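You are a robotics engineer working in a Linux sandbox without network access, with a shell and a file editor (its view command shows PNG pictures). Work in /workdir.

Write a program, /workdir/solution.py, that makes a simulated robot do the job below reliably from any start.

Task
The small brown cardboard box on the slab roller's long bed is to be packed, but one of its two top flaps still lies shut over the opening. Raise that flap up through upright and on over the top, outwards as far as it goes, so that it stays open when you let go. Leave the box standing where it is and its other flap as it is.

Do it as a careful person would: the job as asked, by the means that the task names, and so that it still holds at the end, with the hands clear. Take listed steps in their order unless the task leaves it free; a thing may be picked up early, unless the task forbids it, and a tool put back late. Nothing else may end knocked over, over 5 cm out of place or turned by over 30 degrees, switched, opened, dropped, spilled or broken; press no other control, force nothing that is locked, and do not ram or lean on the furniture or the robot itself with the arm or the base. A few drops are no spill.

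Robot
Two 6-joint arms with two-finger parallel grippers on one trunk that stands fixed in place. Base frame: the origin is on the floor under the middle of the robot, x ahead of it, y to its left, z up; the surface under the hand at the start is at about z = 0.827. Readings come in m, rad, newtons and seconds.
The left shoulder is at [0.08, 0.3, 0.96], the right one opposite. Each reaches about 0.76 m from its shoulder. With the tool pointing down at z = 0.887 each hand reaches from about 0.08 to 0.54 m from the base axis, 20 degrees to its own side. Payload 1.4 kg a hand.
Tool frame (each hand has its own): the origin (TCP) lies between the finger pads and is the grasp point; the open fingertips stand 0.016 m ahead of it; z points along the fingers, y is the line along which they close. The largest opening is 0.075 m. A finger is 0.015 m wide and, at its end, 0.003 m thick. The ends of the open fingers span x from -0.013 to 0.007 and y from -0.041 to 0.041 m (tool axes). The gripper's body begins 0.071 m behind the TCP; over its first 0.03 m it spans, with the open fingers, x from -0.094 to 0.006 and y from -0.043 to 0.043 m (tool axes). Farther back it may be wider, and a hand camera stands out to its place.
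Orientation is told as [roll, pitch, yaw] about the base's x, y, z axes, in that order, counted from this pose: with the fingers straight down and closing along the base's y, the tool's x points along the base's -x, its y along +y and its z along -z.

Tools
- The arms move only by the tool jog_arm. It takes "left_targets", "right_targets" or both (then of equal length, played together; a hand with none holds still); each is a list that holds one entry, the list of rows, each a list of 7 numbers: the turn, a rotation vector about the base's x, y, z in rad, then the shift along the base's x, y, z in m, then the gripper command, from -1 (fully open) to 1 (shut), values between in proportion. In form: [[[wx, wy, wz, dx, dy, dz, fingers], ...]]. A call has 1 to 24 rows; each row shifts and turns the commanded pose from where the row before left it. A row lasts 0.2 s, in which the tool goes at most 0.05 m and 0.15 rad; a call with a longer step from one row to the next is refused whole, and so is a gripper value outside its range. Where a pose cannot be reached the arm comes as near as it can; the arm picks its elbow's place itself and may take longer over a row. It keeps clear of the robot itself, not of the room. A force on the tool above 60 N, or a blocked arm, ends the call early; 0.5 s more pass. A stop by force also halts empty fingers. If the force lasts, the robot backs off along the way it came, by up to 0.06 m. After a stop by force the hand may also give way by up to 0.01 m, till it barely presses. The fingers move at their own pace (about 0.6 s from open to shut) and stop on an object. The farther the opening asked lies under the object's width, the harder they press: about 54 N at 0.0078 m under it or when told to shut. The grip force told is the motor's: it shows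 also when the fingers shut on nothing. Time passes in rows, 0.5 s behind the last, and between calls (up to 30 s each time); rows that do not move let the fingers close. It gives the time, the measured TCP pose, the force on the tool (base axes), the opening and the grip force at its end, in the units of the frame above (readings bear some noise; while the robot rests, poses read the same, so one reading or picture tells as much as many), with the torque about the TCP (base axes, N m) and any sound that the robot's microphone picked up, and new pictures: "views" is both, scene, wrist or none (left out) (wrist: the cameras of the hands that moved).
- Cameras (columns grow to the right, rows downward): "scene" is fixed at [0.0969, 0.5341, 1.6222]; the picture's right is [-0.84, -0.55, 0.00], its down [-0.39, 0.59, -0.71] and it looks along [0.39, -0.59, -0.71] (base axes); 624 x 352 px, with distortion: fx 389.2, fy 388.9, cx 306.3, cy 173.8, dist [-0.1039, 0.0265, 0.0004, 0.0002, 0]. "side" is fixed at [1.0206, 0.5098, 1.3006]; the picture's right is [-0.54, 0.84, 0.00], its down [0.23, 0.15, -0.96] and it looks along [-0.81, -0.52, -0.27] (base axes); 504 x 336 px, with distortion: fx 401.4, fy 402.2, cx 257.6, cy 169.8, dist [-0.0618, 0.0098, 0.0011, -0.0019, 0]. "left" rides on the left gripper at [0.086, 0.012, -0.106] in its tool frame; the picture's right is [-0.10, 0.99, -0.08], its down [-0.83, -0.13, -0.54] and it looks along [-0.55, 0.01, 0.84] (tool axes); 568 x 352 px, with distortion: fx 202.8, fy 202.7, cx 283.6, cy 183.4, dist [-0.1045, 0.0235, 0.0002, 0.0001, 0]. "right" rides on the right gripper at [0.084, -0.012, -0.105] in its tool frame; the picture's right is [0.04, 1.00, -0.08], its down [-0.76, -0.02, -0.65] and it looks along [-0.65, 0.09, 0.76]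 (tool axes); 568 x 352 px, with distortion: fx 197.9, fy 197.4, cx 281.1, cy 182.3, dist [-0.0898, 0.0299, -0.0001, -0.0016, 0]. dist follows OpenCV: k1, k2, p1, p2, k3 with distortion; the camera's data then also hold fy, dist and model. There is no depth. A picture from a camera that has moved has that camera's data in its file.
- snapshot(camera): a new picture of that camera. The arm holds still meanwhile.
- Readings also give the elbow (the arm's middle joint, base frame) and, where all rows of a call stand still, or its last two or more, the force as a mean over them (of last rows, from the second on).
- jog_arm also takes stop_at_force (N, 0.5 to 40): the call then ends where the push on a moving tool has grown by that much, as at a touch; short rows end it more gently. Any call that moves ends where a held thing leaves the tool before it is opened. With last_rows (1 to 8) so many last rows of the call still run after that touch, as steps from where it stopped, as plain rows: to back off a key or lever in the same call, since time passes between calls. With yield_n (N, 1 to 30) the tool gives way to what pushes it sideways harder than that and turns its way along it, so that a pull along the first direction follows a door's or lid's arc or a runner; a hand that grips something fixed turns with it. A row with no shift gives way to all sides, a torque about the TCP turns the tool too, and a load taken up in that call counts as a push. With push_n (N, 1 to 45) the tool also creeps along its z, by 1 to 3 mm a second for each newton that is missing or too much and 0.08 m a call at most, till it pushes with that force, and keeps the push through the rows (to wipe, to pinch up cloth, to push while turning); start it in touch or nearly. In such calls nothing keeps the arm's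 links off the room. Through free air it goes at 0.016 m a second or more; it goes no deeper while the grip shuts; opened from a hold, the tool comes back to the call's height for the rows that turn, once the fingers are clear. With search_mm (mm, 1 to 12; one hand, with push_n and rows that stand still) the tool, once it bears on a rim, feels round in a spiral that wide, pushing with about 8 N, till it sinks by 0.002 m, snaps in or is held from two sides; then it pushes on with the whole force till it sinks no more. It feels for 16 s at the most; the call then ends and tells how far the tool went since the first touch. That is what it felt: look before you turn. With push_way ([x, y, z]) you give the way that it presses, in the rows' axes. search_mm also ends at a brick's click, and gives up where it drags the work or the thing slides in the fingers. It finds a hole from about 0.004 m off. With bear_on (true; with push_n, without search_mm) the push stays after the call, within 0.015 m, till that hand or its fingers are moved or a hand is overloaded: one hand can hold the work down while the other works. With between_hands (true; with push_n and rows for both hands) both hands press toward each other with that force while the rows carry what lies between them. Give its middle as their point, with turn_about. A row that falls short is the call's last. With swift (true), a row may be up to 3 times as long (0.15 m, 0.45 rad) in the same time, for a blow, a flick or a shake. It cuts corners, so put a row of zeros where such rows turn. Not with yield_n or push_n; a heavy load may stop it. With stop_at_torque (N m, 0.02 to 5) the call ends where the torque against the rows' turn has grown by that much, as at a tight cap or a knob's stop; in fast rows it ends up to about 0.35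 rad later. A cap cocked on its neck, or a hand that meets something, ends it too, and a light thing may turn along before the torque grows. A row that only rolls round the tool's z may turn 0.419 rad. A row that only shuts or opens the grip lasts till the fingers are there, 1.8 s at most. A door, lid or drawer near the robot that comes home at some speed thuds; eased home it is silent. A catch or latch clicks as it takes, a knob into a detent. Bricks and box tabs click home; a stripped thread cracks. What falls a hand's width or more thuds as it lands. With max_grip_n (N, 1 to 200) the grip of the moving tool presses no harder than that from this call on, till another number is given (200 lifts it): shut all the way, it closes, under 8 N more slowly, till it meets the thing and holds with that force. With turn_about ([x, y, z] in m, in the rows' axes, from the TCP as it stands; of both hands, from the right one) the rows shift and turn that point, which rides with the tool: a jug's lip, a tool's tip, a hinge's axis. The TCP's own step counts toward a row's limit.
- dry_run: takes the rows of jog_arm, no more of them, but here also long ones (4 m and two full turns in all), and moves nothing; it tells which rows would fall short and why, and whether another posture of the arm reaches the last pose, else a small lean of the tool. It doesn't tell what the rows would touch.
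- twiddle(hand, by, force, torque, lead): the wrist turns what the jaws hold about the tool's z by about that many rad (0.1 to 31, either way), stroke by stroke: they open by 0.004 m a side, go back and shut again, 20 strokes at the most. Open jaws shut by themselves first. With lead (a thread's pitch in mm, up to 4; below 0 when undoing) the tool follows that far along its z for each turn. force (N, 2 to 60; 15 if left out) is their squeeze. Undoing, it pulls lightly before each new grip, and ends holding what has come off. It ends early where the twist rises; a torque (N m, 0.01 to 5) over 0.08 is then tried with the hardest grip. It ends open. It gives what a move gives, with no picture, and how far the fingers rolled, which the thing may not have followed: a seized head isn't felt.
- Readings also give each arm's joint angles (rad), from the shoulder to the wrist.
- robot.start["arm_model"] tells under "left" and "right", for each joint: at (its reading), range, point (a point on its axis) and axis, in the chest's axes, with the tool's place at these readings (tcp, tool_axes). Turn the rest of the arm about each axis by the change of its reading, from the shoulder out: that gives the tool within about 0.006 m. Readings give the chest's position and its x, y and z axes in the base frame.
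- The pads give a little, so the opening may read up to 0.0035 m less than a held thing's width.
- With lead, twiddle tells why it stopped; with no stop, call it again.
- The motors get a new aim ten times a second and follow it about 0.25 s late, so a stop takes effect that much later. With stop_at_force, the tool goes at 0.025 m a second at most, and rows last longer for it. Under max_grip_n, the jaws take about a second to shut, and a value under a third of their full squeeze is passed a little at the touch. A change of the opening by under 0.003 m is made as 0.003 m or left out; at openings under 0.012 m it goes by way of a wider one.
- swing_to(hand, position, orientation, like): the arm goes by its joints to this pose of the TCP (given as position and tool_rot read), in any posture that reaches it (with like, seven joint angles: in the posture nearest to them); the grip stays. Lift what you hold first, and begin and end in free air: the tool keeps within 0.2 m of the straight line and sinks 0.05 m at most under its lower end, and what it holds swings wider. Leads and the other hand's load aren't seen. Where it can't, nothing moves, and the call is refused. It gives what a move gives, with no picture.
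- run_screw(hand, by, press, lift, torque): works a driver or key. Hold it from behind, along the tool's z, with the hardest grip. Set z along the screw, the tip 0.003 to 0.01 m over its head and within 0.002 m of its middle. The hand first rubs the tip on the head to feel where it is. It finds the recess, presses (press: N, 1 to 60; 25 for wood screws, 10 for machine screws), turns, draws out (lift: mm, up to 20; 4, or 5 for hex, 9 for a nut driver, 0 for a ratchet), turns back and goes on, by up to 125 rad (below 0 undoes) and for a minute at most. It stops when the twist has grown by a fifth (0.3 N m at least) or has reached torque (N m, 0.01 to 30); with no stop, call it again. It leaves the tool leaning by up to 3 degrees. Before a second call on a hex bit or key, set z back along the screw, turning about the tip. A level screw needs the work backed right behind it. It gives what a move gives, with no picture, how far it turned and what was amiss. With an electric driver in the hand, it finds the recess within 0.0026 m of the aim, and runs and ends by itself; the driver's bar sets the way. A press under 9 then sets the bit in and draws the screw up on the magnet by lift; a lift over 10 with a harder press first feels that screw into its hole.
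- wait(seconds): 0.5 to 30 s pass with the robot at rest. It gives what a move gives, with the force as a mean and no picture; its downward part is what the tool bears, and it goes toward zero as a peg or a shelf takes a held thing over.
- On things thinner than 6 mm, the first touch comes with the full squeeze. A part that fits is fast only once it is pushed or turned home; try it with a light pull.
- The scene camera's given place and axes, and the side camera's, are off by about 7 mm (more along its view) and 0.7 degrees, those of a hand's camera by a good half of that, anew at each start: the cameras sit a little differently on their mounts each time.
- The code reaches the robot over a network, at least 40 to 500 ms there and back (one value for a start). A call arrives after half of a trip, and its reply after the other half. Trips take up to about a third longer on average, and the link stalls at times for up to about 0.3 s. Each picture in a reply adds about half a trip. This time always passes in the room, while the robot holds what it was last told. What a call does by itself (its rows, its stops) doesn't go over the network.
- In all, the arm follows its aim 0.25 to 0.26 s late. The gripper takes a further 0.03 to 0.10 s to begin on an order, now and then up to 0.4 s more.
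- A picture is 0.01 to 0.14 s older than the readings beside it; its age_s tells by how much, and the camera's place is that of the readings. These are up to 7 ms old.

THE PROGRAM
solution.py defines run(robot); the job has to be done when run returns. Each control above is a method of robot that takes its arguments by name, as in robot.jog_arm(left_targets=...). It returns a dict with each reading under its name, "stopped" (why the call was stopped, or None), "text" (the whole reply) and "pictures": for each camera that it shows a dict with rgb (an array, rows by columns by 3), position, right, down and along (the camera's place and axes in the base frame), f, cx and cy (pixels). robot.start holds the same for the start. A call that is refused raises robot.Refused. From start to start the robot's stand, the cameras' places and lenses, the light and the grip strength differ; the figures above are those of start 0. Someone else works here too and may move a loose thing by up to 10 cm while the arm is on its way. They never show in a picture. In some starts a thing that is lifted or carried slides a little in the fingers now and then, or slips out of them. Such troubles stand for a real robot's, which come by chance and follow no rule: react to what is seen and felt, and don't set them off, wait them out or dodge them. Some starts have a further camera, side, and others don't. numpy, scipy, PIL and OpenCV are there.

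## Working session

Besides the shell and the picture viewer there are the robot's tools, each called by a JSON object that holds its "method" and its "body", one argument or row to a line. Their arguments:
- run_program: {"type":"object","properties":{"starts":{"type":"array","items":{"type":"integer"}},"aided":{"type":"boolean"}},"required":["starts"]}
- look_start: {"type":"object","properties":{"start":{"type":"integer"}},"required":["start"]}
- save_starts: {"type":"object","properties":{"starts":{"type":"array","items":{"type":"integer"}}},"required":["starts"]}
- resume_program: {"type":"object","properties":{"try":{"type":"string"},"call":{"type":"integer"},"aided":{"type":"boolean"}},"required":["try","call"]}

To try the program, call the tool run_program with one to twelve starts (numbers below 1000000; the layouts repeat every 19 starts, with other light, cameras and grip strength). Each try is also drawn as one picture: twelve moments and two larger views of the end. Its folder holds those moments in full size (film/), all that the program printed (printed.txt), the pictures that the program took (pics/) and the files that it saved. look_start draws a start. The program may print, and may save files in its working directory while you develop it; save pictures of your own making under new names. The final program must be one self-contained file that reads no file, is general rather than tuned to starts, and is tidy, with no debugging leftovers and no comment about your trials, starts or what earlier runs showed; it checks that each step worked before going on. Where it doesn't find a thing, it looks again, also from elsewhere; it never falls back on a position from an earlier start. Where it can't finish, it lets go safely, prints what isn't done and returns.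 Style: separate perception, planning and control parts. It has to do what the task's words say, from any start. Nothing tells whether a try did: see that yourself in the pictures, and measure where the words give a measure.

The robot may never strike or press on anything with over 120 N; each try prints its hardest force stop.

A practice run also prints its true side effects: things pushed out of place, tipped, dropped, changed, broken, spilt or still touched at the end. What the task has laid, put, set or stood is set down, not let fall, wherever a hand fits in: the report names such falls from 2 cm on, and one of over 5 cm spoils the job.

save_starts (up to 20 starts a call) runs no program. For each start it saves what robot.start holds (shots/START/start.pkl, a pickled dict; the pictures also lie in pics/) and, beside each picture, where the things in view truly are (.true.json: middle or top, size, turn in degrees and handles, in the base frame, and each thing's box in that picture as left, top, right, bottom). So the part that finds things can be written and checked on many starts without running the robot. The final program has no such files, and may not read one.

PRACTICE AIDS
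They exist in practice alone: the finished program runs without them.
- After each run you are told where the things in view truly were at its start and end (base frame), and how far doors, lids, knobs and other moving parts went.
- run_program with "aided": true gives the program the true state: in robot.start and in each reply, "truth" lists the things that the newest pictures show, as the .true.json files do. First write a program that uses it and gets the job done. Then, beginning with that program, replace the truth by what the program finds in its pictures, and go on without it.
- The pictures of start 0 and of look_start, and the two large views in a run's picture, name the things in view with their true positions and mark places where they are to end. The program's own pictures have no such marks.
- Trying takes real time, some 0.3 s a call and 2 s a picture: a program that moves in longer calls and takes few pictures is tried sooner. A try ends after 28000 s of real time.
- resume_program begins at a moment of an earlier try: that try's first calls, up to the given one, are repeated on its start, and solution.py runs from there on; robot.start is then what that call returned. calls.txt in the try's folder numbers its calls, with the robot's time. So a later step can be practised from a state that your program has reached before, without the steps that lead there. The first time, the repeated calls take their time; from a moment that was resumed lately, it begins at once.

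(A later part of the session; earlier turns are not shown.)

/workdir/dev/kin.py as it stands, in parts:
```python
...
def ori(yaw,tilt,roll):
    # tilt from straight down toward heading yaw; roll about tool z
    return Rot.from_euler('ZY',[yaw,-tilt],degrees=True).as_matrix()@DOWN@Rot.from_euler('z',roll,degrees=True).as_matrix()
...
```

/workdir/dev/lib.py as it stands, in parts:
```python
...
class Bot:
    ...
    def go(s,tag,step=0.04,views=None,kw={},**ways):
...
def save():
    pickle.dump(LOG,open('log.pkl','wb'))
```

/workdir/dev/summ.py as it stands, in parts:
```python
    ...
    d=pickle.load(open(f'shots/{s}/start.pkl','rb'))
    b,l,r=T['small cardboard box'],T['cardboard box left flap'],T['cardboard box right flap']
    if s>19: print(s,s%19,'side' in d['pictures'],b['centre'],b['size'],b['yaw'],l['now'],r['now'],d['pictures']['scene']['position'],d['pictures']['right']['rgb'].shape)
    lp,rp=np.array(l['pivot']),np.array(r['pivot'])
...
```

```bash
mkdir -p /workdir/src; cd /workdir; cat > src/a_head.py <<'E'
"""Open the shut top flap of a cardboard box and fold it right over to the outside.

Perception fits an edge model of the box to all pictures and, with it, finds how far each
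hand truly is from its readings. Planning turns the fitted box into fingertip paths that the
arms can reach. Control hooks one finger of the right hand under the flap and swings it past
upright; the left hand then folds it down to its stop. Every step is checked in new pictures.
"""
from dataclasses import dataclass, replace
import itertools

import cv2
import numpy as np
from scipy.spatial.transform import Rotation

HANDS = ("left", "right")


class Unfinished(Exception):
    """The job can't be carried on."""


E
cat > src/b_models.py <<'E'
# ---------------------------------------------------------------------------------------------
# Models of the robot and the box
# ---------------------------------------------------------------------------------------------

FINGERS_DOWN = np.diag([-1.0, 1.0, -1.0])
FULL_OPENING = 0.075
# A finger from its tip backwards: z, least x and thickness, in tool axes.
FINGER_PROFILE = np.array([[0.016, -0.010, 0.003], [-0.004, -0.020, 0.006],
                           [-0.024, -0.033, 0.014], [-0.044, -0.050, 0.022],
                           [-0.060, -0.075, 0.024], [-0.064, -0.094, 0.024]])
FINGER_FLAT_X = 0.007


def turn(vector):
    return cv2.Rodrigues(np.asarray(vector, float))[0]


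def turn_between(start, end):
    return Rotation.from_matrix(end @ start.T).as_rotvec()


def unit(vectors):
    return vectors / np.maximum(np.linalg.norm(vectors, axis=-1, keepdims=True), 1e-12)


def tool_pose(reading, hand):
    """The TCP's place and axes as the motors tell them."""
    axes = Rotation.from_euler("xyz", reading[hand + "_tool_rot"]).as_matrix() @ FINGERS_DOWN
    return np.array(reading[hand + "_position"], float), axes


def finger_section(z, opening, side):
    """The four corners of a finger's cross-section, in tool axes."""
    back, thick = (np.interp(-z, -FINGER_PROFILE[:, 0], FINGER_PROFILE[:, i]) for i in (1, 2))
    inner, outer = side * opening / 2, side * (opening / 2 + thick)
    return np.array([[back, inner, z], [FINGER_FLAT_X, inner, z],
                     [FINGER_FLAT_X, outer, z], [back, outer, z]])


# The box at scale 1. Its frame lies in the middle of the rim: u runs along the hinges,
# v towards the hinge of the flap to be opened, w up.
WIDTH, LENGTH, HEIGHT, CARD = 0.1475, 0.182, 0.1966, 0.003
HINGE_V, HINGE_W = 0.0929, 0.002
FLAP_DEPTH, OTHER_DEPTH, FLAP_WIDTH = 0.0707, 0.0884, 0.143
BED_Z = 0.835
# Flap angles count from upright, positive outwards.
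SHUT, OPEN, HANGING = np.radians([-88.0, 165.0, 150.0])


@dataclass(frozen=True)
class Box:
    origin: np.ndarray
    axes: np.ndarray
    scale: float = 1.0
    flap: float = SHUT
    other: float = HANGING

    def to_base(self, points):
        return self.origin + self.scale * np.asarray(points) @ self.axes.T

    def from_base(self, points):
        return (points - self.origin) @ self.axes / self.scale

    def nudged(self, step):
        return Box(self.origin + step[:3], turn(step[3:6]) @ self.axes, self.scale + step[6],
                   self.flap + step[7], self.other + step[8])

    def panels(self):
        """The flap, the other flap and the walls: middle, axes (rows) and half sizes."""
        panels = []
        for side, angle, depth in ((1, self.flap, FLAP_DEPTH), (-1, self.other, OTHER_DEPTH)):
            v, w = side * np.sin(angle), np.cos(angle)
            axes = np.array([[1, 0, 0], [0, v, w], [0, -w, v]])
            middle = np.array([0, side * HINGE_V, HINGE_W]) + axes[1] * depth / 2
            panels.append((middle, axes, np.array([FLAP_WIDTH, depth, CARD]) / 2))
        for side in (1, -1):
            panels.append((np.array([side * (WIDTH - CARD), 0, -HEIGHT]) / 2, np.eye(3),
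                           np.array([CARD, LENGTH, HEIGHT]) / 2))
            panels.append((np.array([0, side * (LENGTH - CARD), -HEIGHT]) / 2, np.eye(3),
                           np.array([WIDTH, CARD, HEIGHT]) / 2))
        return panels


E
cat > src/c_perc.py <<'E'
# ---------------------------------------------------------------------------------------------
# Perception
# ---------------------------------------------------------------------------------------------

FLAP, OTHER_FLAP, WALLS = 0, 1, 2


def sample_edges(spacing=0.011):
    """Points on the box's edges, the edges' directions and the part that they belong to."""
    ring = np.array([[1, 1, 0], [-1, 1, 0], [-1, -1, 0], [1, -1, 0]]) / 2
    down = np.array([0, 0, -HEIGHT])
    outer, inner = ring * [WIDTH, LENGTH, 0], ring * [WIDTH - 2 * CARD, LENGTH - 2 * CARD, 0]
    loops = [(outer, WALLS), (inner, WALLS), (outer + down, WALLS)]
    for part, depth in ((FLAP, FLAP_DEPTH), (OTHER_FLAP, OTHER_DEPTH)):
        loops += [(ring * [FLAP_WIDTH, depth, 0] + [0, 0, face * CARD / 2], part)
                  for face in (1, -1)]
    edges = [(loop[i - 1], loop[i], part) for loop, part in loops for i in range(4)]
    edges += [(corner, corner + down, WALLS) for corner in (*outer, *inner)]
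    samples = []
    for start, end, part in edges:
        count = round(np.linalg.norm(end - start) / spacing)
        samples += [(start + (end - start) * (i + 0.5) / count, unit(end - start), part)
                    for i in range(count)]
    return tuple(np.array(column) for column in zip(*samples))


EDGE_POINTS, EDGE_WAYS, EDGE_PARTS = sample_edges()


def box_edges(box):
    """The edge samples and their directions in the box's frame, with the flaps as they stand."""
    points, ways = EDGE_POINTS.copy(), EDGE_WAYS.copy()
    for part, (middle, axes, _) in zip((FLAP, OTHER_FLAP), box.panels()):
        mine = EDGE_PARTS == part
        points[mine], ways[mine] = middle + points[mine] @ axes, ways[mine] @ axes
    return points, ways


def hidden_by_box(box, points, eye):
    """Which points lie behind one of the box's panels, seen from the eye (box frame)."""
    hidden = np.zeros(len(points), bool)
    for middle, axes, half in box.panels():
        start, way = (points - middle) @ axes.T, (eye - points) @ axes.T + 1e-12
        low, high = (-half + 0.0002 - start) / way, (half - 0.0002 - start) / way
        enter, leave = np.minimum(low, high).max(1), np.maximum(low, high).min(1)
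        hidden |= (enter < leave) & (leave > 0) & (enter < 1)
    return hidden


def arm_balls(reading, hand):
    """Balls (x, y, z, radius) that cover an arm and its gripper."""
    tcp, axes = tool_pose(reading, hand)
    shoulder = [0.08, 0.3 if hand == "left" else -0.3, 0.96]
    joints = [[*shoulder, 0.04], [*reading[hand + "_elbow"], 0.06],
              [*(tcp + axes @ [-0.044, 0, -0.24]), 0.055],
              [*(tcp + axes @ [-0.044, 0, -0.075]), 0.055],
              [*tcp, 0.012 + reading[hand + "_gripper_width"] / 2]]
    return np.vstack([np.linspace(a, b, 6) for a, b in zip(joints, joints[1:])])


def colour_features(rgb):
    """Brightness and two colour channels, each in units of its own grain."""
    rgb = rgb.astype(np.float32)
    sharp = np.log(cv2.GaussianBlur(rgb.mean(2), (0, 0), 0.7) + 20)
    soft = np.log(cv2.GaussianBlur(rgb, (0, 0), 1.1) + 20)
    channels = [sharp, soft[..., 0] - soft[..., 1], soft[..., 1] - soft[..., 2]]
    grain = [np.median(np.abs(np.gradient(c))) + 0.001 for c in channels]
    return np.dstack([c / g for c, g in zip(channels, grain)]).astype(np.float32)


class View:
    """A picture and its camera. `error` is how the camera truly sits against its data: a turn
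    about the pivot (the TCP for a hand's camera) and a shift, both in base axes."""

    def __init__(self, name, picture, reading):
        self.name, self.picture = name, picture
        self.height, self.width = picture["rgb"].shape[:2]
        self.place = np.array(picture["position"], float)
        self.axes = Rotation.from_matrix(
            np.array([picture["right"], picture["down"], picture["along"]]).T).as_matrix()
        self.features = colour_features(picture["rgb"])
        self.balls = np.vstack([arm_balls(reading, hand) for hand in HANDS if hand != name])
        self.free = np.zeros((self.height, self.width), np.uint8)
        self.free[3:-3, 3:-3] = 1
        if name in HANDS:
            self.pivot, tool_axes = tool_pose(reading, name)
            self.spread = np.repeat([np.radians(4.0), 0.005], 3)
            self.mask_gripper(tool_axes, reading[name + "_gripper_width"])
        else:
            self.pivot = self.place
            self.spread = np.repeat([np.radians(0.6), 0.006], 3)
        self.expected = np.zeros(6)
        self.error = np.zeros(6)
        self.support = 0.0

    def mask_gripper(self, tool_axes, opening):
        solids = [np.array(list(itertools.product((-0.094, 0.006), (-0.045, 0.045),
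                                                  (-0.06, -0.11))))]
        for side in (1, -1):
            sections = [finger_section(z, opening, side) for z in FINGER_PROFILE[:, 0]]
            solids += [np.vstack(pair) for pair in zip(sections, sections[1:])]
        for solid in solids:
            pixels = self.project(self.pivot + solid @ tool_axes.T, np.zeros(6))
            hull = cv2.convexHull(pixels.round().astype(np.int32))
            cv2.fillConvexPoly(self.free, hull, 0)
            cv2.polylines(self.free, [hull], True, 0, 14)

    def camera(self, error):
        rotation = turn(error[:3])
        return self.pivot + error[3:] + rotation @ (self.place - self.pivot), rotation @ self.axes

    def project(self, points, error):
        place, axes = self.camera(error)
        local = (points - place) @ axes
        depth = np.maximum(local[:, 2], 0.01)
        x, y = local[:, 0] / depth, local[:, 1] / depth
        lens = self.picture
        k1, k2, p1, p2, k3 = lens.get("dist", np.zeros(5))
        r2 = np.minimum(x * x + y * y, 4.0)
        radial = 1 + r2 * (k1 + r2 * (k2 + r2 * k3))
        column = x * radial + 2 * p1 * x * y + p2 * (r2 + 2 * x * x)
        row = y * radial + p1 * (r2 + 2 * y * y) + 2 * p2 * x * y
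        return np.column_stack([lens["cx"] + lens["f"] * column,
                                lens["cy"] + lens.get("fy", lens["f"]) * row])

    def in_picture(self, pixels):
        columns = np.clip(pixels[:, 0], 0, self.width - 1).astype(int)
        rows = np.clip(pixels[:, 1], 0, self.height - 1).astype(int)
        return self.free[rows, columns] > 0

    def outline(self, box, error, clip=True):
        """The edge samples in sight: their numbers, pixels, normals and weights."""
        local, ways = box_edges(box)
        eye = self.camera(error)[0]
        index = np.flatnonzero(~hidden_by_box(box, local, box.from_base(eye)))
        points = box.to_base(local[index])
        rays, balls = points - eye, self.balls[:, :3] - eye
        reach = np.clip(unit(rays) @ balls.T, 0, np.linalg.norm(rays, axis=1)[:, None])
        gap2 = (balls ** 2).sum(1) - 2 * reach * (unit(rays) @ balls.T) + reach ** 2
        pixels = self.project(points, error)
        along = self.project(box.to_base(local[index] + 0.001 * ways[index]), error) - pixels
        keep = (gap2 > self.balls[:, 3] ** 2).all(1)
        if clip:
            keep &= self.in_picture(pixels)
        normals = unit(along)[:, ::-1] * [1, -1]
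        weights = np.minimum(np.linalg.norm(along, axis=1) / 0.5, 1.0)
        return index[keep], pixels[keep], normals[keep], weights[keep]

    def edge_profiles(self, pixels, normals, reach):
        """Strength (0 to 1) of edges that run like the model's, at steps along the normals."""
        offsets = np.arange(-reach - 1, reach + 2)
        sideways = normals[:, ::-1] * [1, -1]
        grid = (pixels[:, None, None] + normals[:, None, None] * offsets[:, None, None]
                + sideways[:, None, None] * np.arange(-3, 3.1, 1.5)[:, None])
        grid = grid.reshape(len(pixels), -1, 2).astype(np.float32)
        patch = cv2.remap(self.features, grid, None, cv2.INTER_LINEAR,
                          borderMode=cv2.BORDER_REPLICATE).reshape(len(pixels), -1, 5, 3)
        line = patch.mean(2)
        across = np.linalg.norm(line[:, 2:] - line[:, :-2], axis=2) / 2
        along = np.linalg.norm(patch[:, 1:-1, 3:].sum(2) - patch[:, 1:-1, :2].sum(2), axis=2) / 9
        return across ** 2 / (across ** 2 + 12 * along ** 2 + 3 * across + 9)

    def nearest_edges(self, pixels, normals, tolerance):
        """For each sample the offset to the likeliest edge in the picture, and its strength."""
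        reach = int(2 * tolerance) + 1
        profile = self.edge_profiles(pixels, normals, reach + 1)
        before, here, after = profile[:, :-2], profile[:, 1:-1], profile[:, 2:]
        bend = np.minimum(before - 2 * here + after, -1e-6)
        offsets = np.arange(-reach, reach + 1) + np.clip((before - after) / (2 * bend), -1, 1)
        merit = here * ((here >= before) & (here > after))
        merit = merit * np.exp(-0.5 * (offsets / tolerance) ** 2)
        best = np.arange(len(pixels)), merit.argmax(1)
        return offsets[best], merit[best]

    def evidence(self, box, error, part=None):
        """How much edge the picture shows under the model, and how much it could show."""
        index, pixels, normals, weights = self.outline(box, error)
        if part is not None:
            weights = weights * (EDGE_PARTS[index] == part)
        if not weights.any():
            return 0.0, 0.0
        return weights @ self.nearest_edges(pixels, normals, 1.0)[1], weights.sum()


def match_edges(view, box, error, tolerance):
    """Weighted offsets of the picture's edges from the model, and the function that gives the
    change in them for other model points and another camera error."""
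    index, pixels, normals, weights = view.outline(box, error)
    if len(index) == 0:
        return np.zeros(0), lambda points, error: np.zeros(0)
    offsets, strength = view.nearest_edges(pixels, normals, tolerance)
    gain = np.sqrt(weights * strength) / (1.0 + 0.3 * tolerance)

    def moved(points, error):
        return gain * ((view.project(points[index], error) - pixels) * normals).sum(1)

    return gain * offsets, moved


def base_edges(box):
    return box.to_base(box_edges(box)[0])


DELTA = 1e-5


def settle_camera(view, box, error, spread, tolerances):
    """Pull the camera error to where the model's edges lie on the picture's."""
    points = base_edges(box)
    for tolerance in tolerances:
        offsets, moved = match_edges(view, box, error, tolerance)
        slope = np.column_stack([moved(points, error + d) for d in DELTA * np.eye(6)]) / DELTA
        error = error + np.linalg.solve(slope.T @ slope + np.diag(spread ** -2.0),
                                        slope.T @ offsets + (view.expected - error) / spread ** 2)
    return error


E
cat > dev/common.py <<'E'
import sys,os,glob,pickle,json,time
import numpy as np
np.set_printoptions(precision=4,suppress=True,linewidth=200)
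_src=''.join(open(f).read() for f in sorted(glob.glob('/workdir/src/*.py')))
open('/tmp/cur_%d.py'%os.getpid(),'w').write(_src)
exec(compile(_src,'/tmp/cur_%d.py'%os.getpid(),'exec'))
def true_box(T):
    T={t['name']:t for t in T}
    try: b,l,r=T['small cardboard box'],T['cardboard box left flap'],T['cardboard box right flap']
    except KeyError: return None
    lp,rp=np.array(l['pivot']),np.array(r['pivot']);s=sum(b['size'])/(0.182+0.1475+0.1966)
    v=unit(rp-lp);u=unit(np.array(l['axis'],float));w=unit((lp+rp)/2-b['centre'])
    A=Rotation.align_vectors([u,v,w],np.eye(3),[1,1,0.3])[0].as_matrix()
    o=((lp+rp)-2*A[:,2]*0.002*s+np.array(b['centre'])+A[:,2]*0.0983*s)/3
    return Box(o,A,s,np.radians(r['now']),np.radians(l['now']))
def draw(view,box,error=None,sc=1.5,txt='',crop=None):
    error=view.error if error is None else error
    im=(255*(view.picture['rgb'][:,:,::-1]/255.)**0.65).astype(np.uint8)
    px=view.outline(box,error)[1]
    if crop and len(px):
        c=(px.max(0)+px.min(0))/2;h=(px.max(0)-px.min(0)).max()*0.62;sc=crop/2/h
        M=np.array([[sc,0,crop/2-sc*c[0]],[0,sc,crop/2-sc*c[1]]]);size=(crop,crop)
    elif crop: sc=crop/view.width;M=np.array([[sc,0,0],[0,sc,0.]]);size=(crop,crop)
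    else: M=np.array([[sc,0,0],[0,sc,0.]]);size=(int(view.width*sc),int(view.height*sc))
    im=cv2.warpAffine(im,M,size,flags=cv2.INTER_CUBIC)
    for p in px@M[:,:2].T+M[:,2]: cv2.circle(im,tuple((p*16).round().astype(int)),16,(0,255,0),-1,cv2.LINE_AA,4)
    cv2.putText(im,txt,(5,15),0,0.45,(0,255,255),1)
    return im
def tile(ims,cols,out='/workdir/m.png'):
    H=max(i.shape[0] for i in ims);W=max(i.shape[1] for i in ims)
    ims=[cv2.copyMakeBorder(i,0,H-i.shape[0],0,W-i.shape[1],0) for i in ims]
    while len(ims)%cols: ims.append(ims[0]*0)
    cv2.imwrite(out,np.vstack([np.hstack(ims[i:i+cols]) for i in range(0,len(ims),cols)]))
def brute(view,box,n=150,seed=0):
    rng=np.random.default_rng(seed);res=[]
    for i in range(n):
        e=view.expected+rng.normal(size=6)*view.spread*(i>0)
        e=settle_camera(view,box,e,view.spread*3,(6,5,4,3,2,2,1.5,1))
        a,b=view.evidence(box,e);res.append((a-0.25*b,a,b,e))
    res.sort(key=lambda r:-r[0]);view.error=settle_camera(view,box,res[0][3],view.spread*5,(1.5,1,1,1));return res[0][1:3]
E
cat > dev/t1.py <<'E'
from common import *
ims=[]
for run,idx in (('002',(4,6,7)),('003',(2,3)),('004',(2,3,4,7,9,10))):
    L=pickle.load(open(f'runs/{run}_start2/log.pkl','rb'))
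    for i in idx:
        tag,r=L[i];box=true_box(r['truth'])
        for c,p in r['pictures'].items():
            if c=='scene' and (run,i)!=('002',4):continue
            v=View(c,p,r);t=time.time();a,b=brute(v,box)
            print(run,i,tag,c,'ev %.0f/%.0f'%(a,b),np.degrees(v.error[:3]).round(1),(v.error[3:]*1e3).round(1),'tool',(np.degrees(tool_pose(r,c)[1].T@v.error[:3]).round(1),(tool_pose(r,c)[1].T@v.error[3:]*1e3).round(1)) if c in HANDS else '')
            if b>40:ims.append(draw(v,box,txt=f'{run} {i} {c}',crop=350))
tile(ims,4)
E
time python dev/t1.py
```

```text
002 4 look scene ev 123/223 [ 1.  -0.4  0.5] [ 0.1 -3.3 -9.1] tool 
002 4 look right ev 70/213 [-2.8 -3.2 -0.2] [ 7.5 13.3 24. ] tool (array([ 3.2, -1.4, -2.4]), array([-25.3,   8.1, -10.2]))
002 4 look left ev 85/194 [ 2.4  0.5 -0.3] [-9.4 11.2 -4.7] tool (array([-1.2,  1.6,  1.5]), array([13.6,  5.2, -5.1]))
002 6 look2 right ev 103/181 [ 1.1 -6.5 -0.7] [-18.7  -1.4  14.9] tool (array([-4.6, -2.7, -4. ]), array([ 14.3,   8.7, -17.1]))
002 6 look2 left ev 83/182 [2.2 1.  1.6] [-4.8 -0.7 -8.6] tool (array([-2.4, -1.6, -0.3]), array([4.5, 8.7, 1.6]))
002 7 look3 right ev 36/90 [10.8 -3.1 -1.2] [ 5.3 13.6 -3.4] tool (array([10.7, -0.6,  3.8]), array([-3.5, -3. , 14.3]))
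002 7 look3 left ev 96/206 [2.3 1.4 0.7] [ -0.5   5.  -10.2] tool (array([ 2.7,  0.7, -0.1]), array([  2.6, -11. ,   0.4]))
003 2 look right ev 14/49 [ 5.9 -3.2 -2.3] [ -7.8 -10.2  -7.9] tool (array([-0.5, -5.5,  4.5]), array([13.2, -5.8, -4.5]))
003 2 look left ev 78/188 [3.5 1.  0.1] [-6.2  5.3 -0.8] tool (array([-1.8,  2.3,  2.1]), array([ 5.3,  2.3, -5.8]))
003 3 look right ev 121/227 [ 2.7 -6.4 -0.4] [-18.4  12.1  30.9] tool (array([ 7. ,  0.5, -0.3]), array([-19.9, -19.7, -25.7]))
003 3 look left ev 53/121 [ 2.9  0.6 -0.1] [-9.8  9.7 -3.6] tool (array([1.8, 1.2, 2. ]), array([ 4.5, -9.8, -9.2]))
004 2 look right ev 45/100 [ 2.6 -5.5 -0.4] [ 3.4 -3.  12.4] tool (array([-4.6, -3.6, -1.4]), array([-8.8,  7.9, -5.9]))
004 2 look left ev 24/44 [2.5 1.5 0.1] [-1.9  5.1 -3.1] tool (array([-2.6, -0.4,  1.1]), array([-2.5,  5.6, -1.7]))
004 3 pre right ev 42/119 [ 3.8 -3.   0.9] [ 4.4 -3.  13.4] tool (array([-4.8, -1. ,  0.1]), array([-9.8,  8.7, -5.9]))
004 4 in right ev 28/79 [ 0.9  4.3 -6.7] [-6.9  5.7  7.5] tool (array([ 3.9, -2.5,  6.5]), array([ 5.5,  9.2, -4.7]))
004 7 arc-10 right ev 48/105 [ 4.2 -5.1  1. ] [ 1.  -1.5 16.8] tool (array([-6.2, -2.3, -0.9]), array([-7.9, 12.3, -8.4]))
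004 9 arc45 right ev 51/121 [ 3.8 -6.6  0.3] [5.7 2.  9. ] tool (array([-6.4, -3.8, -1.8]), array([-6.9,  8.4,  0.4]))
004 10 away right ev 57/104 [ 3.9 -3.9  0.8] [10.9  0.2 11.3] tool (array([-5.3, -1.7, -0.3]), array([-12.5,   9.4,   1.3]))
real	0m54.110s
user	0m54.102s
sys	0m0.128s
```

View /workdir/m.png

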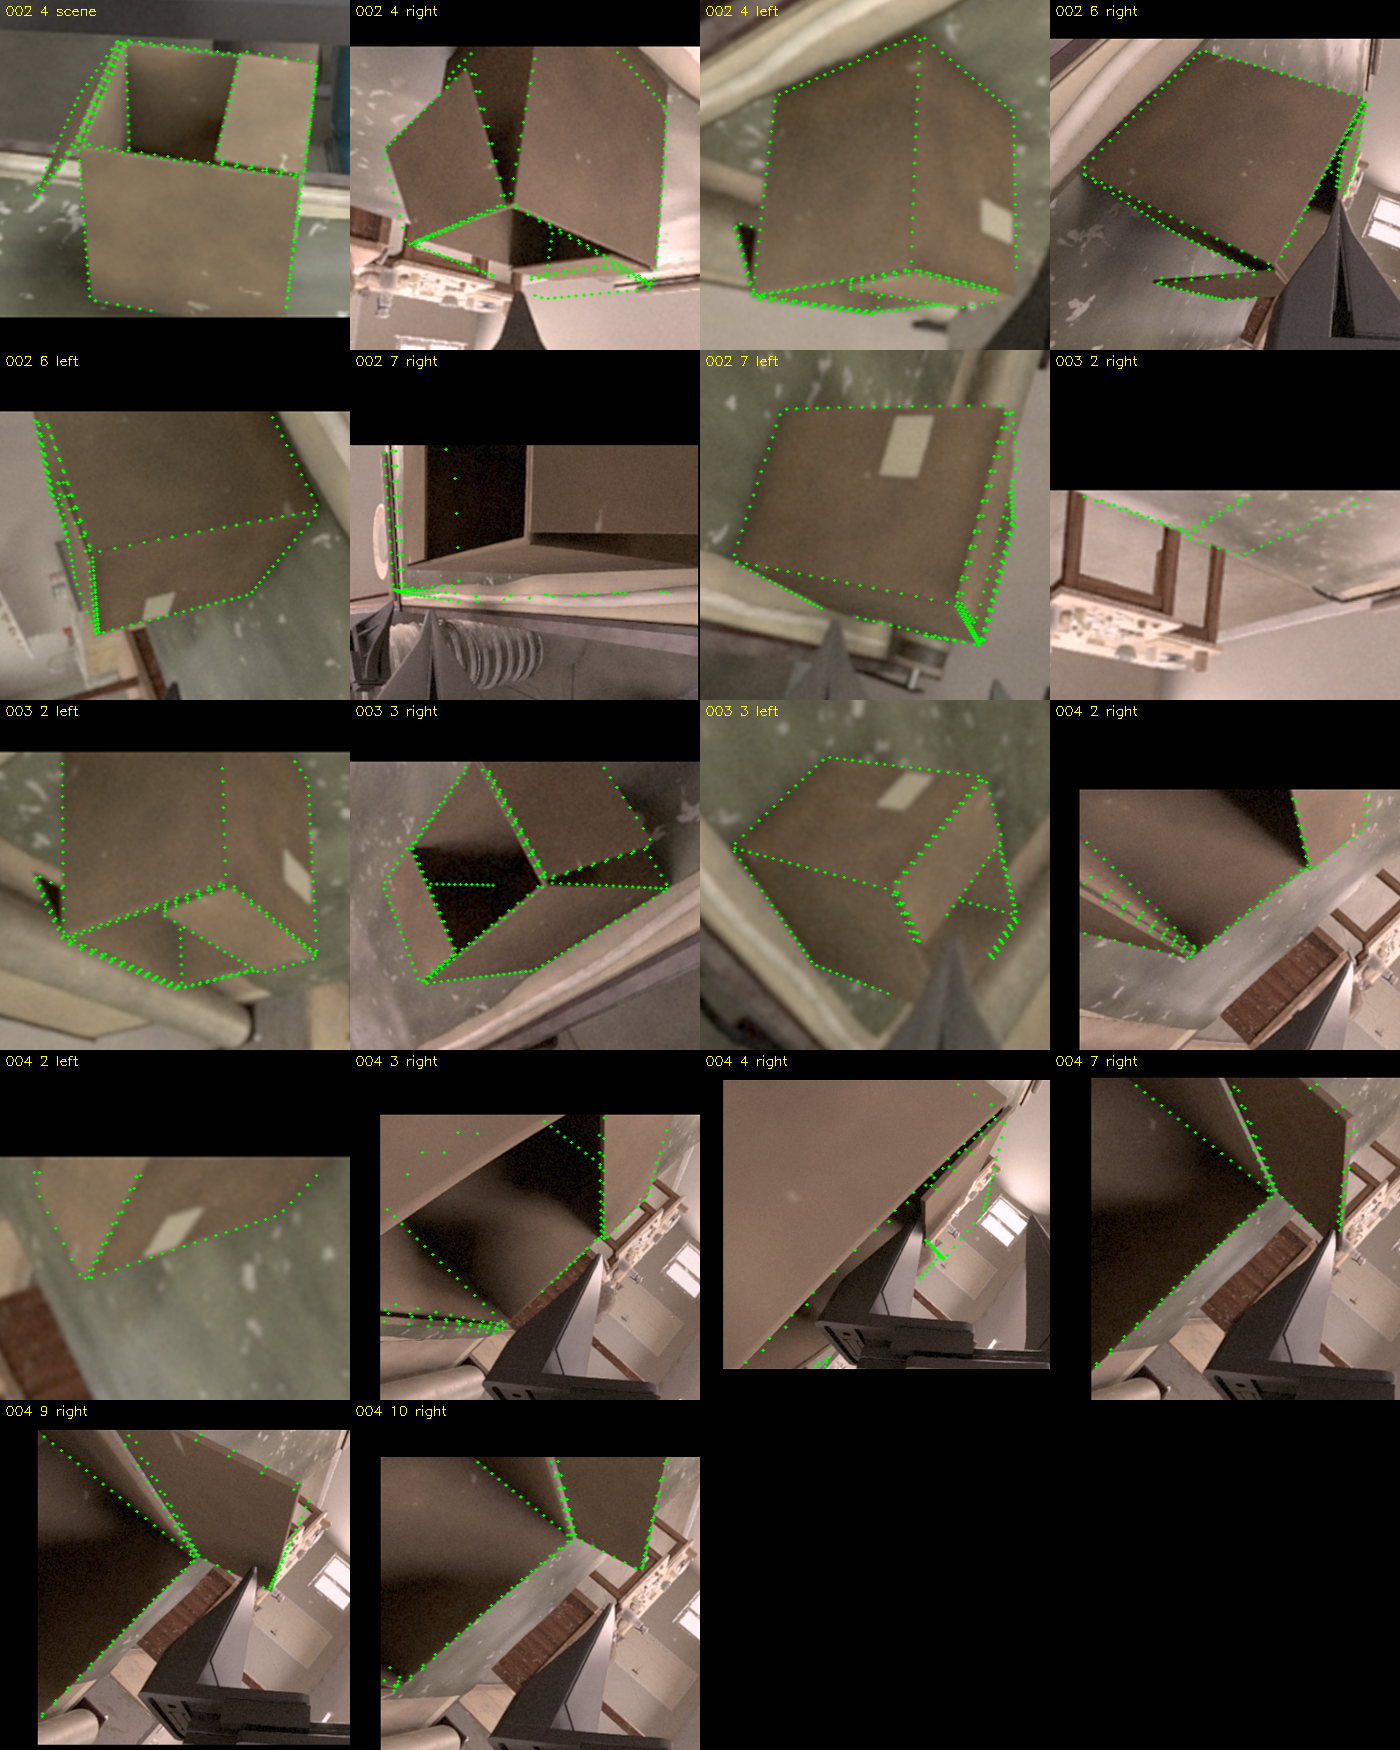

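```bash
cd /workdir; python - <<'E'
s=open('src/b_models.py').read()
arm='''class Arm:
    """Kinematics of one arm, from the model that the robot gives."""

    def __init__(self, start, hand):
        model, chest = start["arm_model"][hand], np.array(start["chest position"])
        self.hand = hand
        self.used = np.linalg.norm(model["axis"], axis=1) > 0.5
        self.home = np.array(model["at"])[self.used]
        self.limits = np.array(model["range"])[self.used]
        self.points = np.array(model["point"])[self.used] + chest
        self.ways = unit(np.array(model["axis"])[self.used])
        self.tcp = np.array(model["tcp"]) + chest
        self.tool_axes = Rotation.from_matrix(np.array(model["tool_axes"]).T).as_matrix()

    def joints(self, reading):
        return np.array(reading[self.hand + "_joint angles"])[self.used]

    def forward(self, joints):
        """The TCP's place and axes, and each joint's place and axis."""
        rotation, shift, points, ways = np.eye(3), np.zeros(3), [], []
        for point, way, angle in zip(self.points, self.ways, joints - self.home):
            points.append(rotation @ point + shift)
            ways.append(rotation @ way)
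            rotation = rotation @ turn(way * angle)
            shift = points[-1] - rotation @ point
        return (rotation @ self.tcp + shift, rotation @ self.tool_axes,
                np.array(points), np.array(ways))

    def jacobian(self, joints):
        """The TCP's turn and shift for a turn of each joint."""
        tcp, _, points, ways = self.forward(joints)
        return np.vstack([ways.T, np.cross(ways, tcp - points).T])

    def inverse(self, place, axes, joints, margin=0.05):
        """Joint angles near the given ones that reach the pose, or None."""
        weights = np.repeat([0.2, 1.0], 3)
        for _ in range(40):
            tcp, tool_axes = self.forward(joints)[:2]
            miss = weights * np.r_[turn_between(tool_axes, axes), place - tcp]
            if np.linalg.norm(miss) < 3e-4:
                return joints
            slope = weights[:, None] * self.jacobian(joints)
            step = slope.T @ np.linalg.solve(slope @ slope.T + 1e-4 * np.eye(6), miss)
            joints = np.clip(joints + step * min(1, 0.3 / np.abs(step).max()),
                             self.limits[:, 0] + margin, self.limits[:, 1] - margin)
        return None


# The box at scale 1.'''
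s=s.replace("# The box at scale 1.",arm)
open('src/b_models.py','w').write(s)
E
cat > dev/sv.py <<'E'
from common import *
from kin import ori
D=[pickle.load(open(f'shots/{s}/start.pkl','rb')) for s in sorted(os.listdir('shots'))]
for h in HANDS:
    M=[]
    for d in D:
        p,R=tool_pose(d,h);c=d['pictures'][h]
        M.append([*(R.T@(c['position']-p)),*(R.T@c['along']),*(R.T@c['right']),c['f'],c['dist'][0],c['dist'][1]])
    M=np.array(M);print(h,M.min(0),M.max(0),sep='\n')
rng=np.random.default_rng(0)
for h,sg in (('right',1),('left',-1)):
    arm=Arm(D[0],h);V=[]
    for d in D:
        v=View(h,d['pictures'][h],d);p,R=tool_pose(d,h)
        b=Box(np.array([rng.uniform(.48,.64),rng.uniform(-.2,.08),1.035]),turn([0,0,rng.uniform(-.2,.1)]))
        pts=base_edges(b)[::3];pts=pts[pts[:,2]>0.9]
        V.append((v,p,R,pts,turn(rng.normal(size=3)*0.05)))
    res=[]
    for i in range(4000):
        x=np.array([rng.uniform(.25,.48),-sg*rng.uniform(.12,.35),rng.uniform(1.14,1.32),sg*rng.uniform(-20,80),rng.uniform(25,75),sg*rng.uniform(-110,110)])
        R2=ori(*x[3:]);f=[]
        if arm.inverse(x[:3],R2,arm.home,0.1) is None: continue
        for v,p,R,pts,E in V:
            f.append(v.in_picture(v.project((pts-x[:3])@E@R2@R.T+p,np.zeros(6))).mean())
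            if len(f)==4 and np.mean(f)<0.6:break
        res.append((np.mean(f),np.min(f),x,x[:3]+R2@[0.085,0,-0.105]))
    res.sort(key=lambda r:-r[0])
    for lo,hi in ((-110,-35),(-35,35),(35,110)):
        for r in [r for r in res if lo<r[2][5]*sg<hi and r[3][2]>1.22][:5]:print(h,'%.3f %.2f'%r[:2],r[2].round(2),r[3].round(2))
E
time python dev/sv.py
```

```text
left
[  0.0788   0.0015  -0.1096  -0.6669  -0.1254   0.7452  -0.1831   0.9826  -0.101  185.1     -0.1225   0.0088]
[  0.0914   0.013   -0.1034  -0.5429   0.0117   0.8384  -0.0139   0.9999   0.1045 266.3     -0.0492   0.0473]
right
[  0.0775  -0.0143  -0.1087  -0.6682  -0.008    0.7392  -0.0008   0.9815  -0.0793 190.4     -0.1169   0.0011]
[  0.0887  -0.0028  -0.1025  -0.544    0.1165   0.8366   0.1867   0.9998   0.1096 259.2     -0.0462   0.0471]
right 0.991 0.90 [   0.25   -0.29    1.21    6.28   72.55 -105.08] [ 0.17 -0.38  1.26]
right 0.974 0.81 [   0.26   -0.27    1.23   18.98   69.7  -103.91] [ 0.2  -0.38  1.29]
right 0.966 0.74 [  0.43  -0.33   1.26   6.05  55.12 -42.29] [ 0.32 -0.4   1.27]
right 0.965 0.82 [   0.25   -0.23    1.28   14.15   73.3  -105.69] [ 0.18 -0.33  1.33]
right 0.956 0.58 [  0.3   -0.23   1.23  11.7   53.27 -85.79] [ 0.23 -0.33  1.29]
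right 0.956 0.53 [  0.34  -0.3    1.22  -6.54  47.08 -20.43] [ 0.21 -0.32  1.23]
right 0.953 0.78 [ 0.34 -0.14  1.23 22.85 46.19 18.99] [ 0.21 -0.16  1.24]
right 0.916 0.71 [ 0.31 -0.15  1.23 54.88 54.05 25.38] [ 0.21 -0.23  1.23]
right 0.912 0.70 [ 0.36 -0.21  1.23 48.87 54.94 29.14] [ 0.24 -0.28  1.23]
right 0.844 0.27 [ 0.39 -0.21  1.19  8.61 40.7  27.57] [ 0.26 -0.19  1.22]
right 0.958 0.63 [ 0.27 -0.15  1.26 51.86 66.43 53.49] [ 0.14 -0.2   1.26]
right 0.947 0.82 [ 0.34 -0.15  1.22 51.73 49.93 52.06] [ 0.22 -0.2   1.24]
right 0.945 0.49 [ 0.27 -0.16  1.28 46.51 64.54 57.6 ] [ 0.14 -0.19  1.28]
right 0.944 0.61 [ 0.34 -0.18  1.21 45.92 54.37 51.81] [ 0.21 -0.22  1.23]
right 0.936 0.48 [ 0.31 -0.2   1.23 48.47 62.88 51.19] [ 0.18 -0.25  1.23]
left 0.998 0.94 [  0.26   0.3    1.28 -10.2   73.49  50.79] [0.16 0.39 1.26]
left 0.995 0.92 [  0.4    0.35   1.25 -24.09  73.85  44.58] [0.31 0.45 1.22]
left 0.991 0.87 [ 0.35  0.29  1.32 -6.05 69.58 53.79] [0.24 0.37 1.31]
left 0.989 0.88 [ 0.38  0.22  1.23 -9.99 66.57 46.6 ] [0.27 0.31 1.22]
left 0.989 0.82 [ 0.33  0.3   1.3  -6.25 69.36 47.  ] [0.22 0.38 1.29]
left 0.993 0.91 [  0.35   0.19   1.21 -31.63  44.7  -12.09] [0.23 0.25 1.22]
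left 0.991 0.92 [ 0.26  0.23  1.25 -6.54 64.18 31.29] [0.14 0.29 1.23]
left 0.990 0.86 [  0.32   0.32   1.26 -13.2   62.41  25.7 ] [0.2  0.39 1.24]
left 0.984 0.89 [  0.29   0.23   1.24 -11.26  54.63   7.49] [0.16 0.27 1.23]
left 0.984 0.89 [  0.31   0.17   1.24 -27.14  49.24  19.53] [0.21 0.25 1.25]
left 0.984 0.80 [  0.28   0.15   1.26 -75.8   73.52 -61.3 ] [0.18 0.24 1.25]
left 0.978 0.84 [  0.31   0.13   1.23 -61.75  61.25 -46.15] [0.19 0.21 1.23]
left 0.967 0.72 [  0.27   0.14   1.22 -54.75  53.28 -88.94] [0.15 0.16 1.28]
left 0.959 0.73 [  0.35   0.14   1.17 -38.58  36.24 -56.3 ] [0.22 0.15 1.23]
left 0.940 0.54 [  0.35   0.14   1.25 -76.73  73.07 -60.28] [0.26 0.23 1.24]
real	1m1.371s
user	1m1.019s
sys	0m0.435s
```

```bash
cd /workdir; cat > dev/t2.py <<'E'
from common import *
ims=[]
for s,c in ((827,'scene'),(281837,'scene'),(10,'side'),(827,'side'),(11,'scene'),(11,'side'),(31332,'scene'),(1,'side'),(11130,'scene'),(391938,'scene'),(1,'scene'),(3,'side')):
    d=pickle.load(open(f'shots/{s}/start.pkl','rb'));v=View(c,d['pictures'][c],d)
    p=np.array(d['right_position'])+[0.04,0,0.06];q=v.project(p[None],np.zeros(6))[0];h=0.17*v.picture['f']/np.linalg.norm(p-v.place);sc=160/h
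    im=(255*(v.picture['rgb'][:,:,::-1]/255.)**0.55).astype(np.uint8)
    im=cv2.warpAffine(im,np.array([[sc,0,160-sc*q[0]],[0,sc,160-sc*q[1]]]),(320,320),flags=cv2.INTER_CUBIC);cv2.putText(im,f'{s%19} {c}',(5,15),0,0.5,(0,255,255));ims.append(im)
tile(ims,4)
E
python dev/t2.py
```

```text
(no output)
```

View /workdir/m.png

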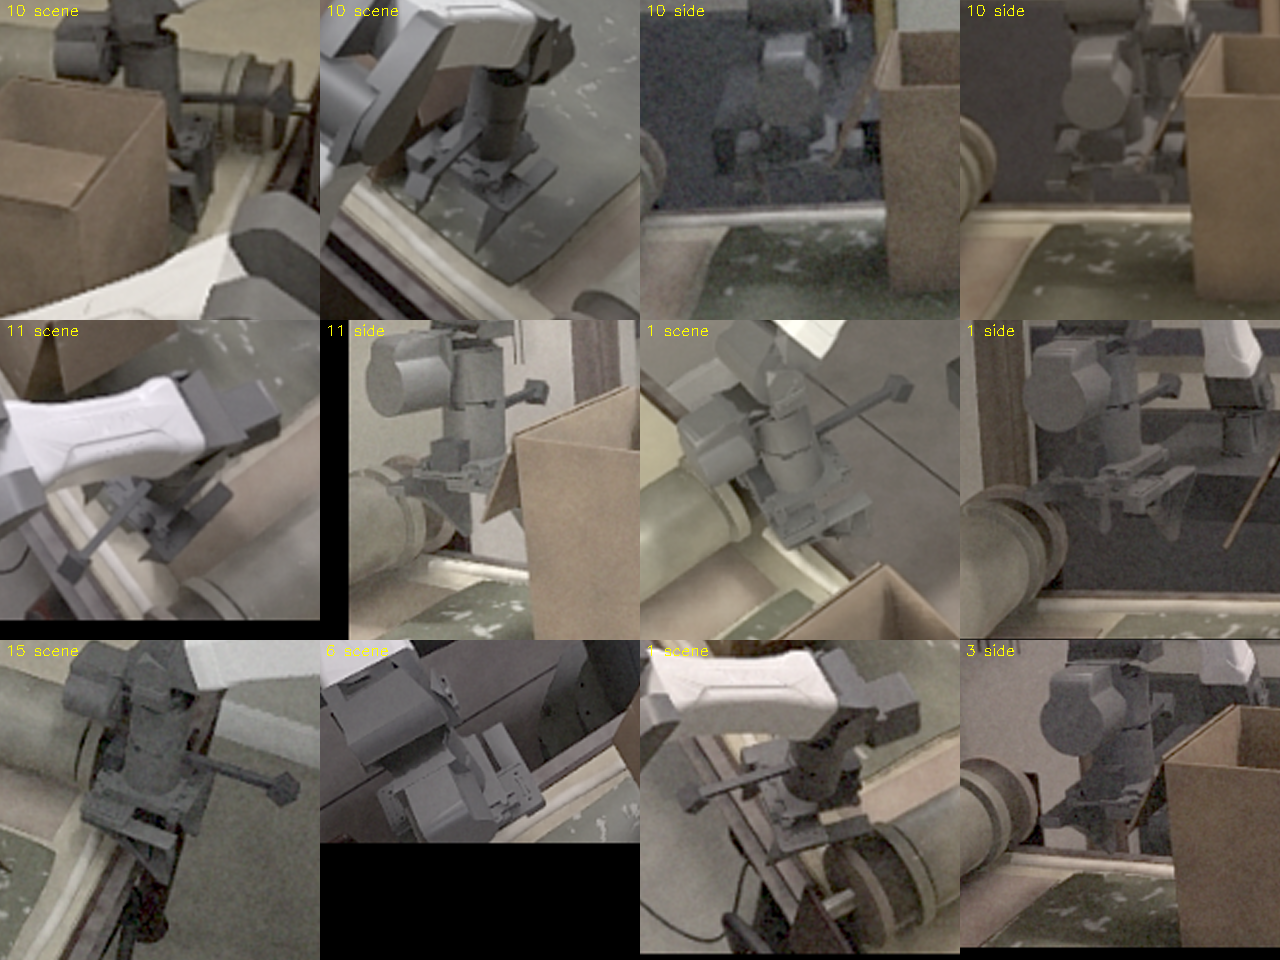

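```bash
cd /workdir; cat > dev/e3.py <<'E'
def run(robot):
    import io,contextlib
    b=Bot(robot); b.resync=True; st=robot.start
    with contextlib.redirect_stdout(io.StringIO()) as f:
        b.grip={'left':0.8,'right':0.8}
        b.go('shut',**{h:[b.cmd[h]]*2 for h in HANDS})
        S={'right':((0.32,-0.17,1.22),ori(48,53,50)),'left':((0.33,0.18,1.22),ori(-30,47,0))}
        b.go('back',**{h:[((0.29,b.cmd[h][0][1],0.905),b.cmd[h][1]),((0.28,b.cmd[h][0][1],1.0),b.cmd[h][1])] for h in HANDS})
        r=b.go('survey',views='both',**{h:[((0.28,b.cmd[h][0][1],1.12),ori(0,30,0)),S[h]] for h in HANDS})
        if 'side' in st['pictures']: r['pictures'].update(robot.snapshot(camera='side')['pictures'])
        c=[t for t in r['truth'] if t['name']=='small cardboard box'][0]
        box=Box(np.array(c['centre'])+[0,0,0.1],turn([0,0,np.radians(c['yaw']-90)]))
        pts=base_edges(box)[::3];pts=pts[pts[:,2]>0.93]
        rng=np.random.default_rng(int(st['pictures']['left']['f']*10))
        arms={h:Arm(st,h) for h in HANDS};V={h:View(h,r['pictures'][h],r) for h in HANDS};P0={h:tool_pose(r,h) for h in HANDS}
        for k,(xr,need) in enumerate((((.3,.42),.9),((.4,.48),.9),((.44,.55),.8),((.5,.6),.6))):
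            tg={}
            for h,sg in (('right',1),('left',-1)):
                for i in range(20000):
                    p=np.array([rng.uniform(*xr)+box.origin[0]-0.55,box.origin[1]+0.05-sg*rng.uniform(.09,.25 if k<2 else 0.14),rng.uniform(1.16,1.3)])
                    if k==0: R=ori(sg*rng.uniform(0,60),rng.uniform(30,75),rng.uniform(-60,60))
                    elif h=='right': R=ori(rng.uniform(35,60),rng.uniform(52,75),rng.uniform(52,70))
                    else: R=ori(rng.uniform(-50,-10),rng.uniform(40,70),rng.uniform(-40,40))
                    if V[h].in_picture(V[h].project((pts-p)@R@P0[h][1].T+P0[h][0],np.zeros(6))).mean()>need-i/40000 and arms[h].inverse(p,R,arms[h].home,0.1) is not None: tg[h]=[(p,R)];break
            b.go('look%d'%k,views='wrist',**tg)
    print('\n'.join(l for l in f.getvalue().split('\n') if 'reach' in l or 'STOP' in l))
    save()
E
cat src/*.py dev/lib.py dev/e3.py > solution.py
```

```text
(no output)
```

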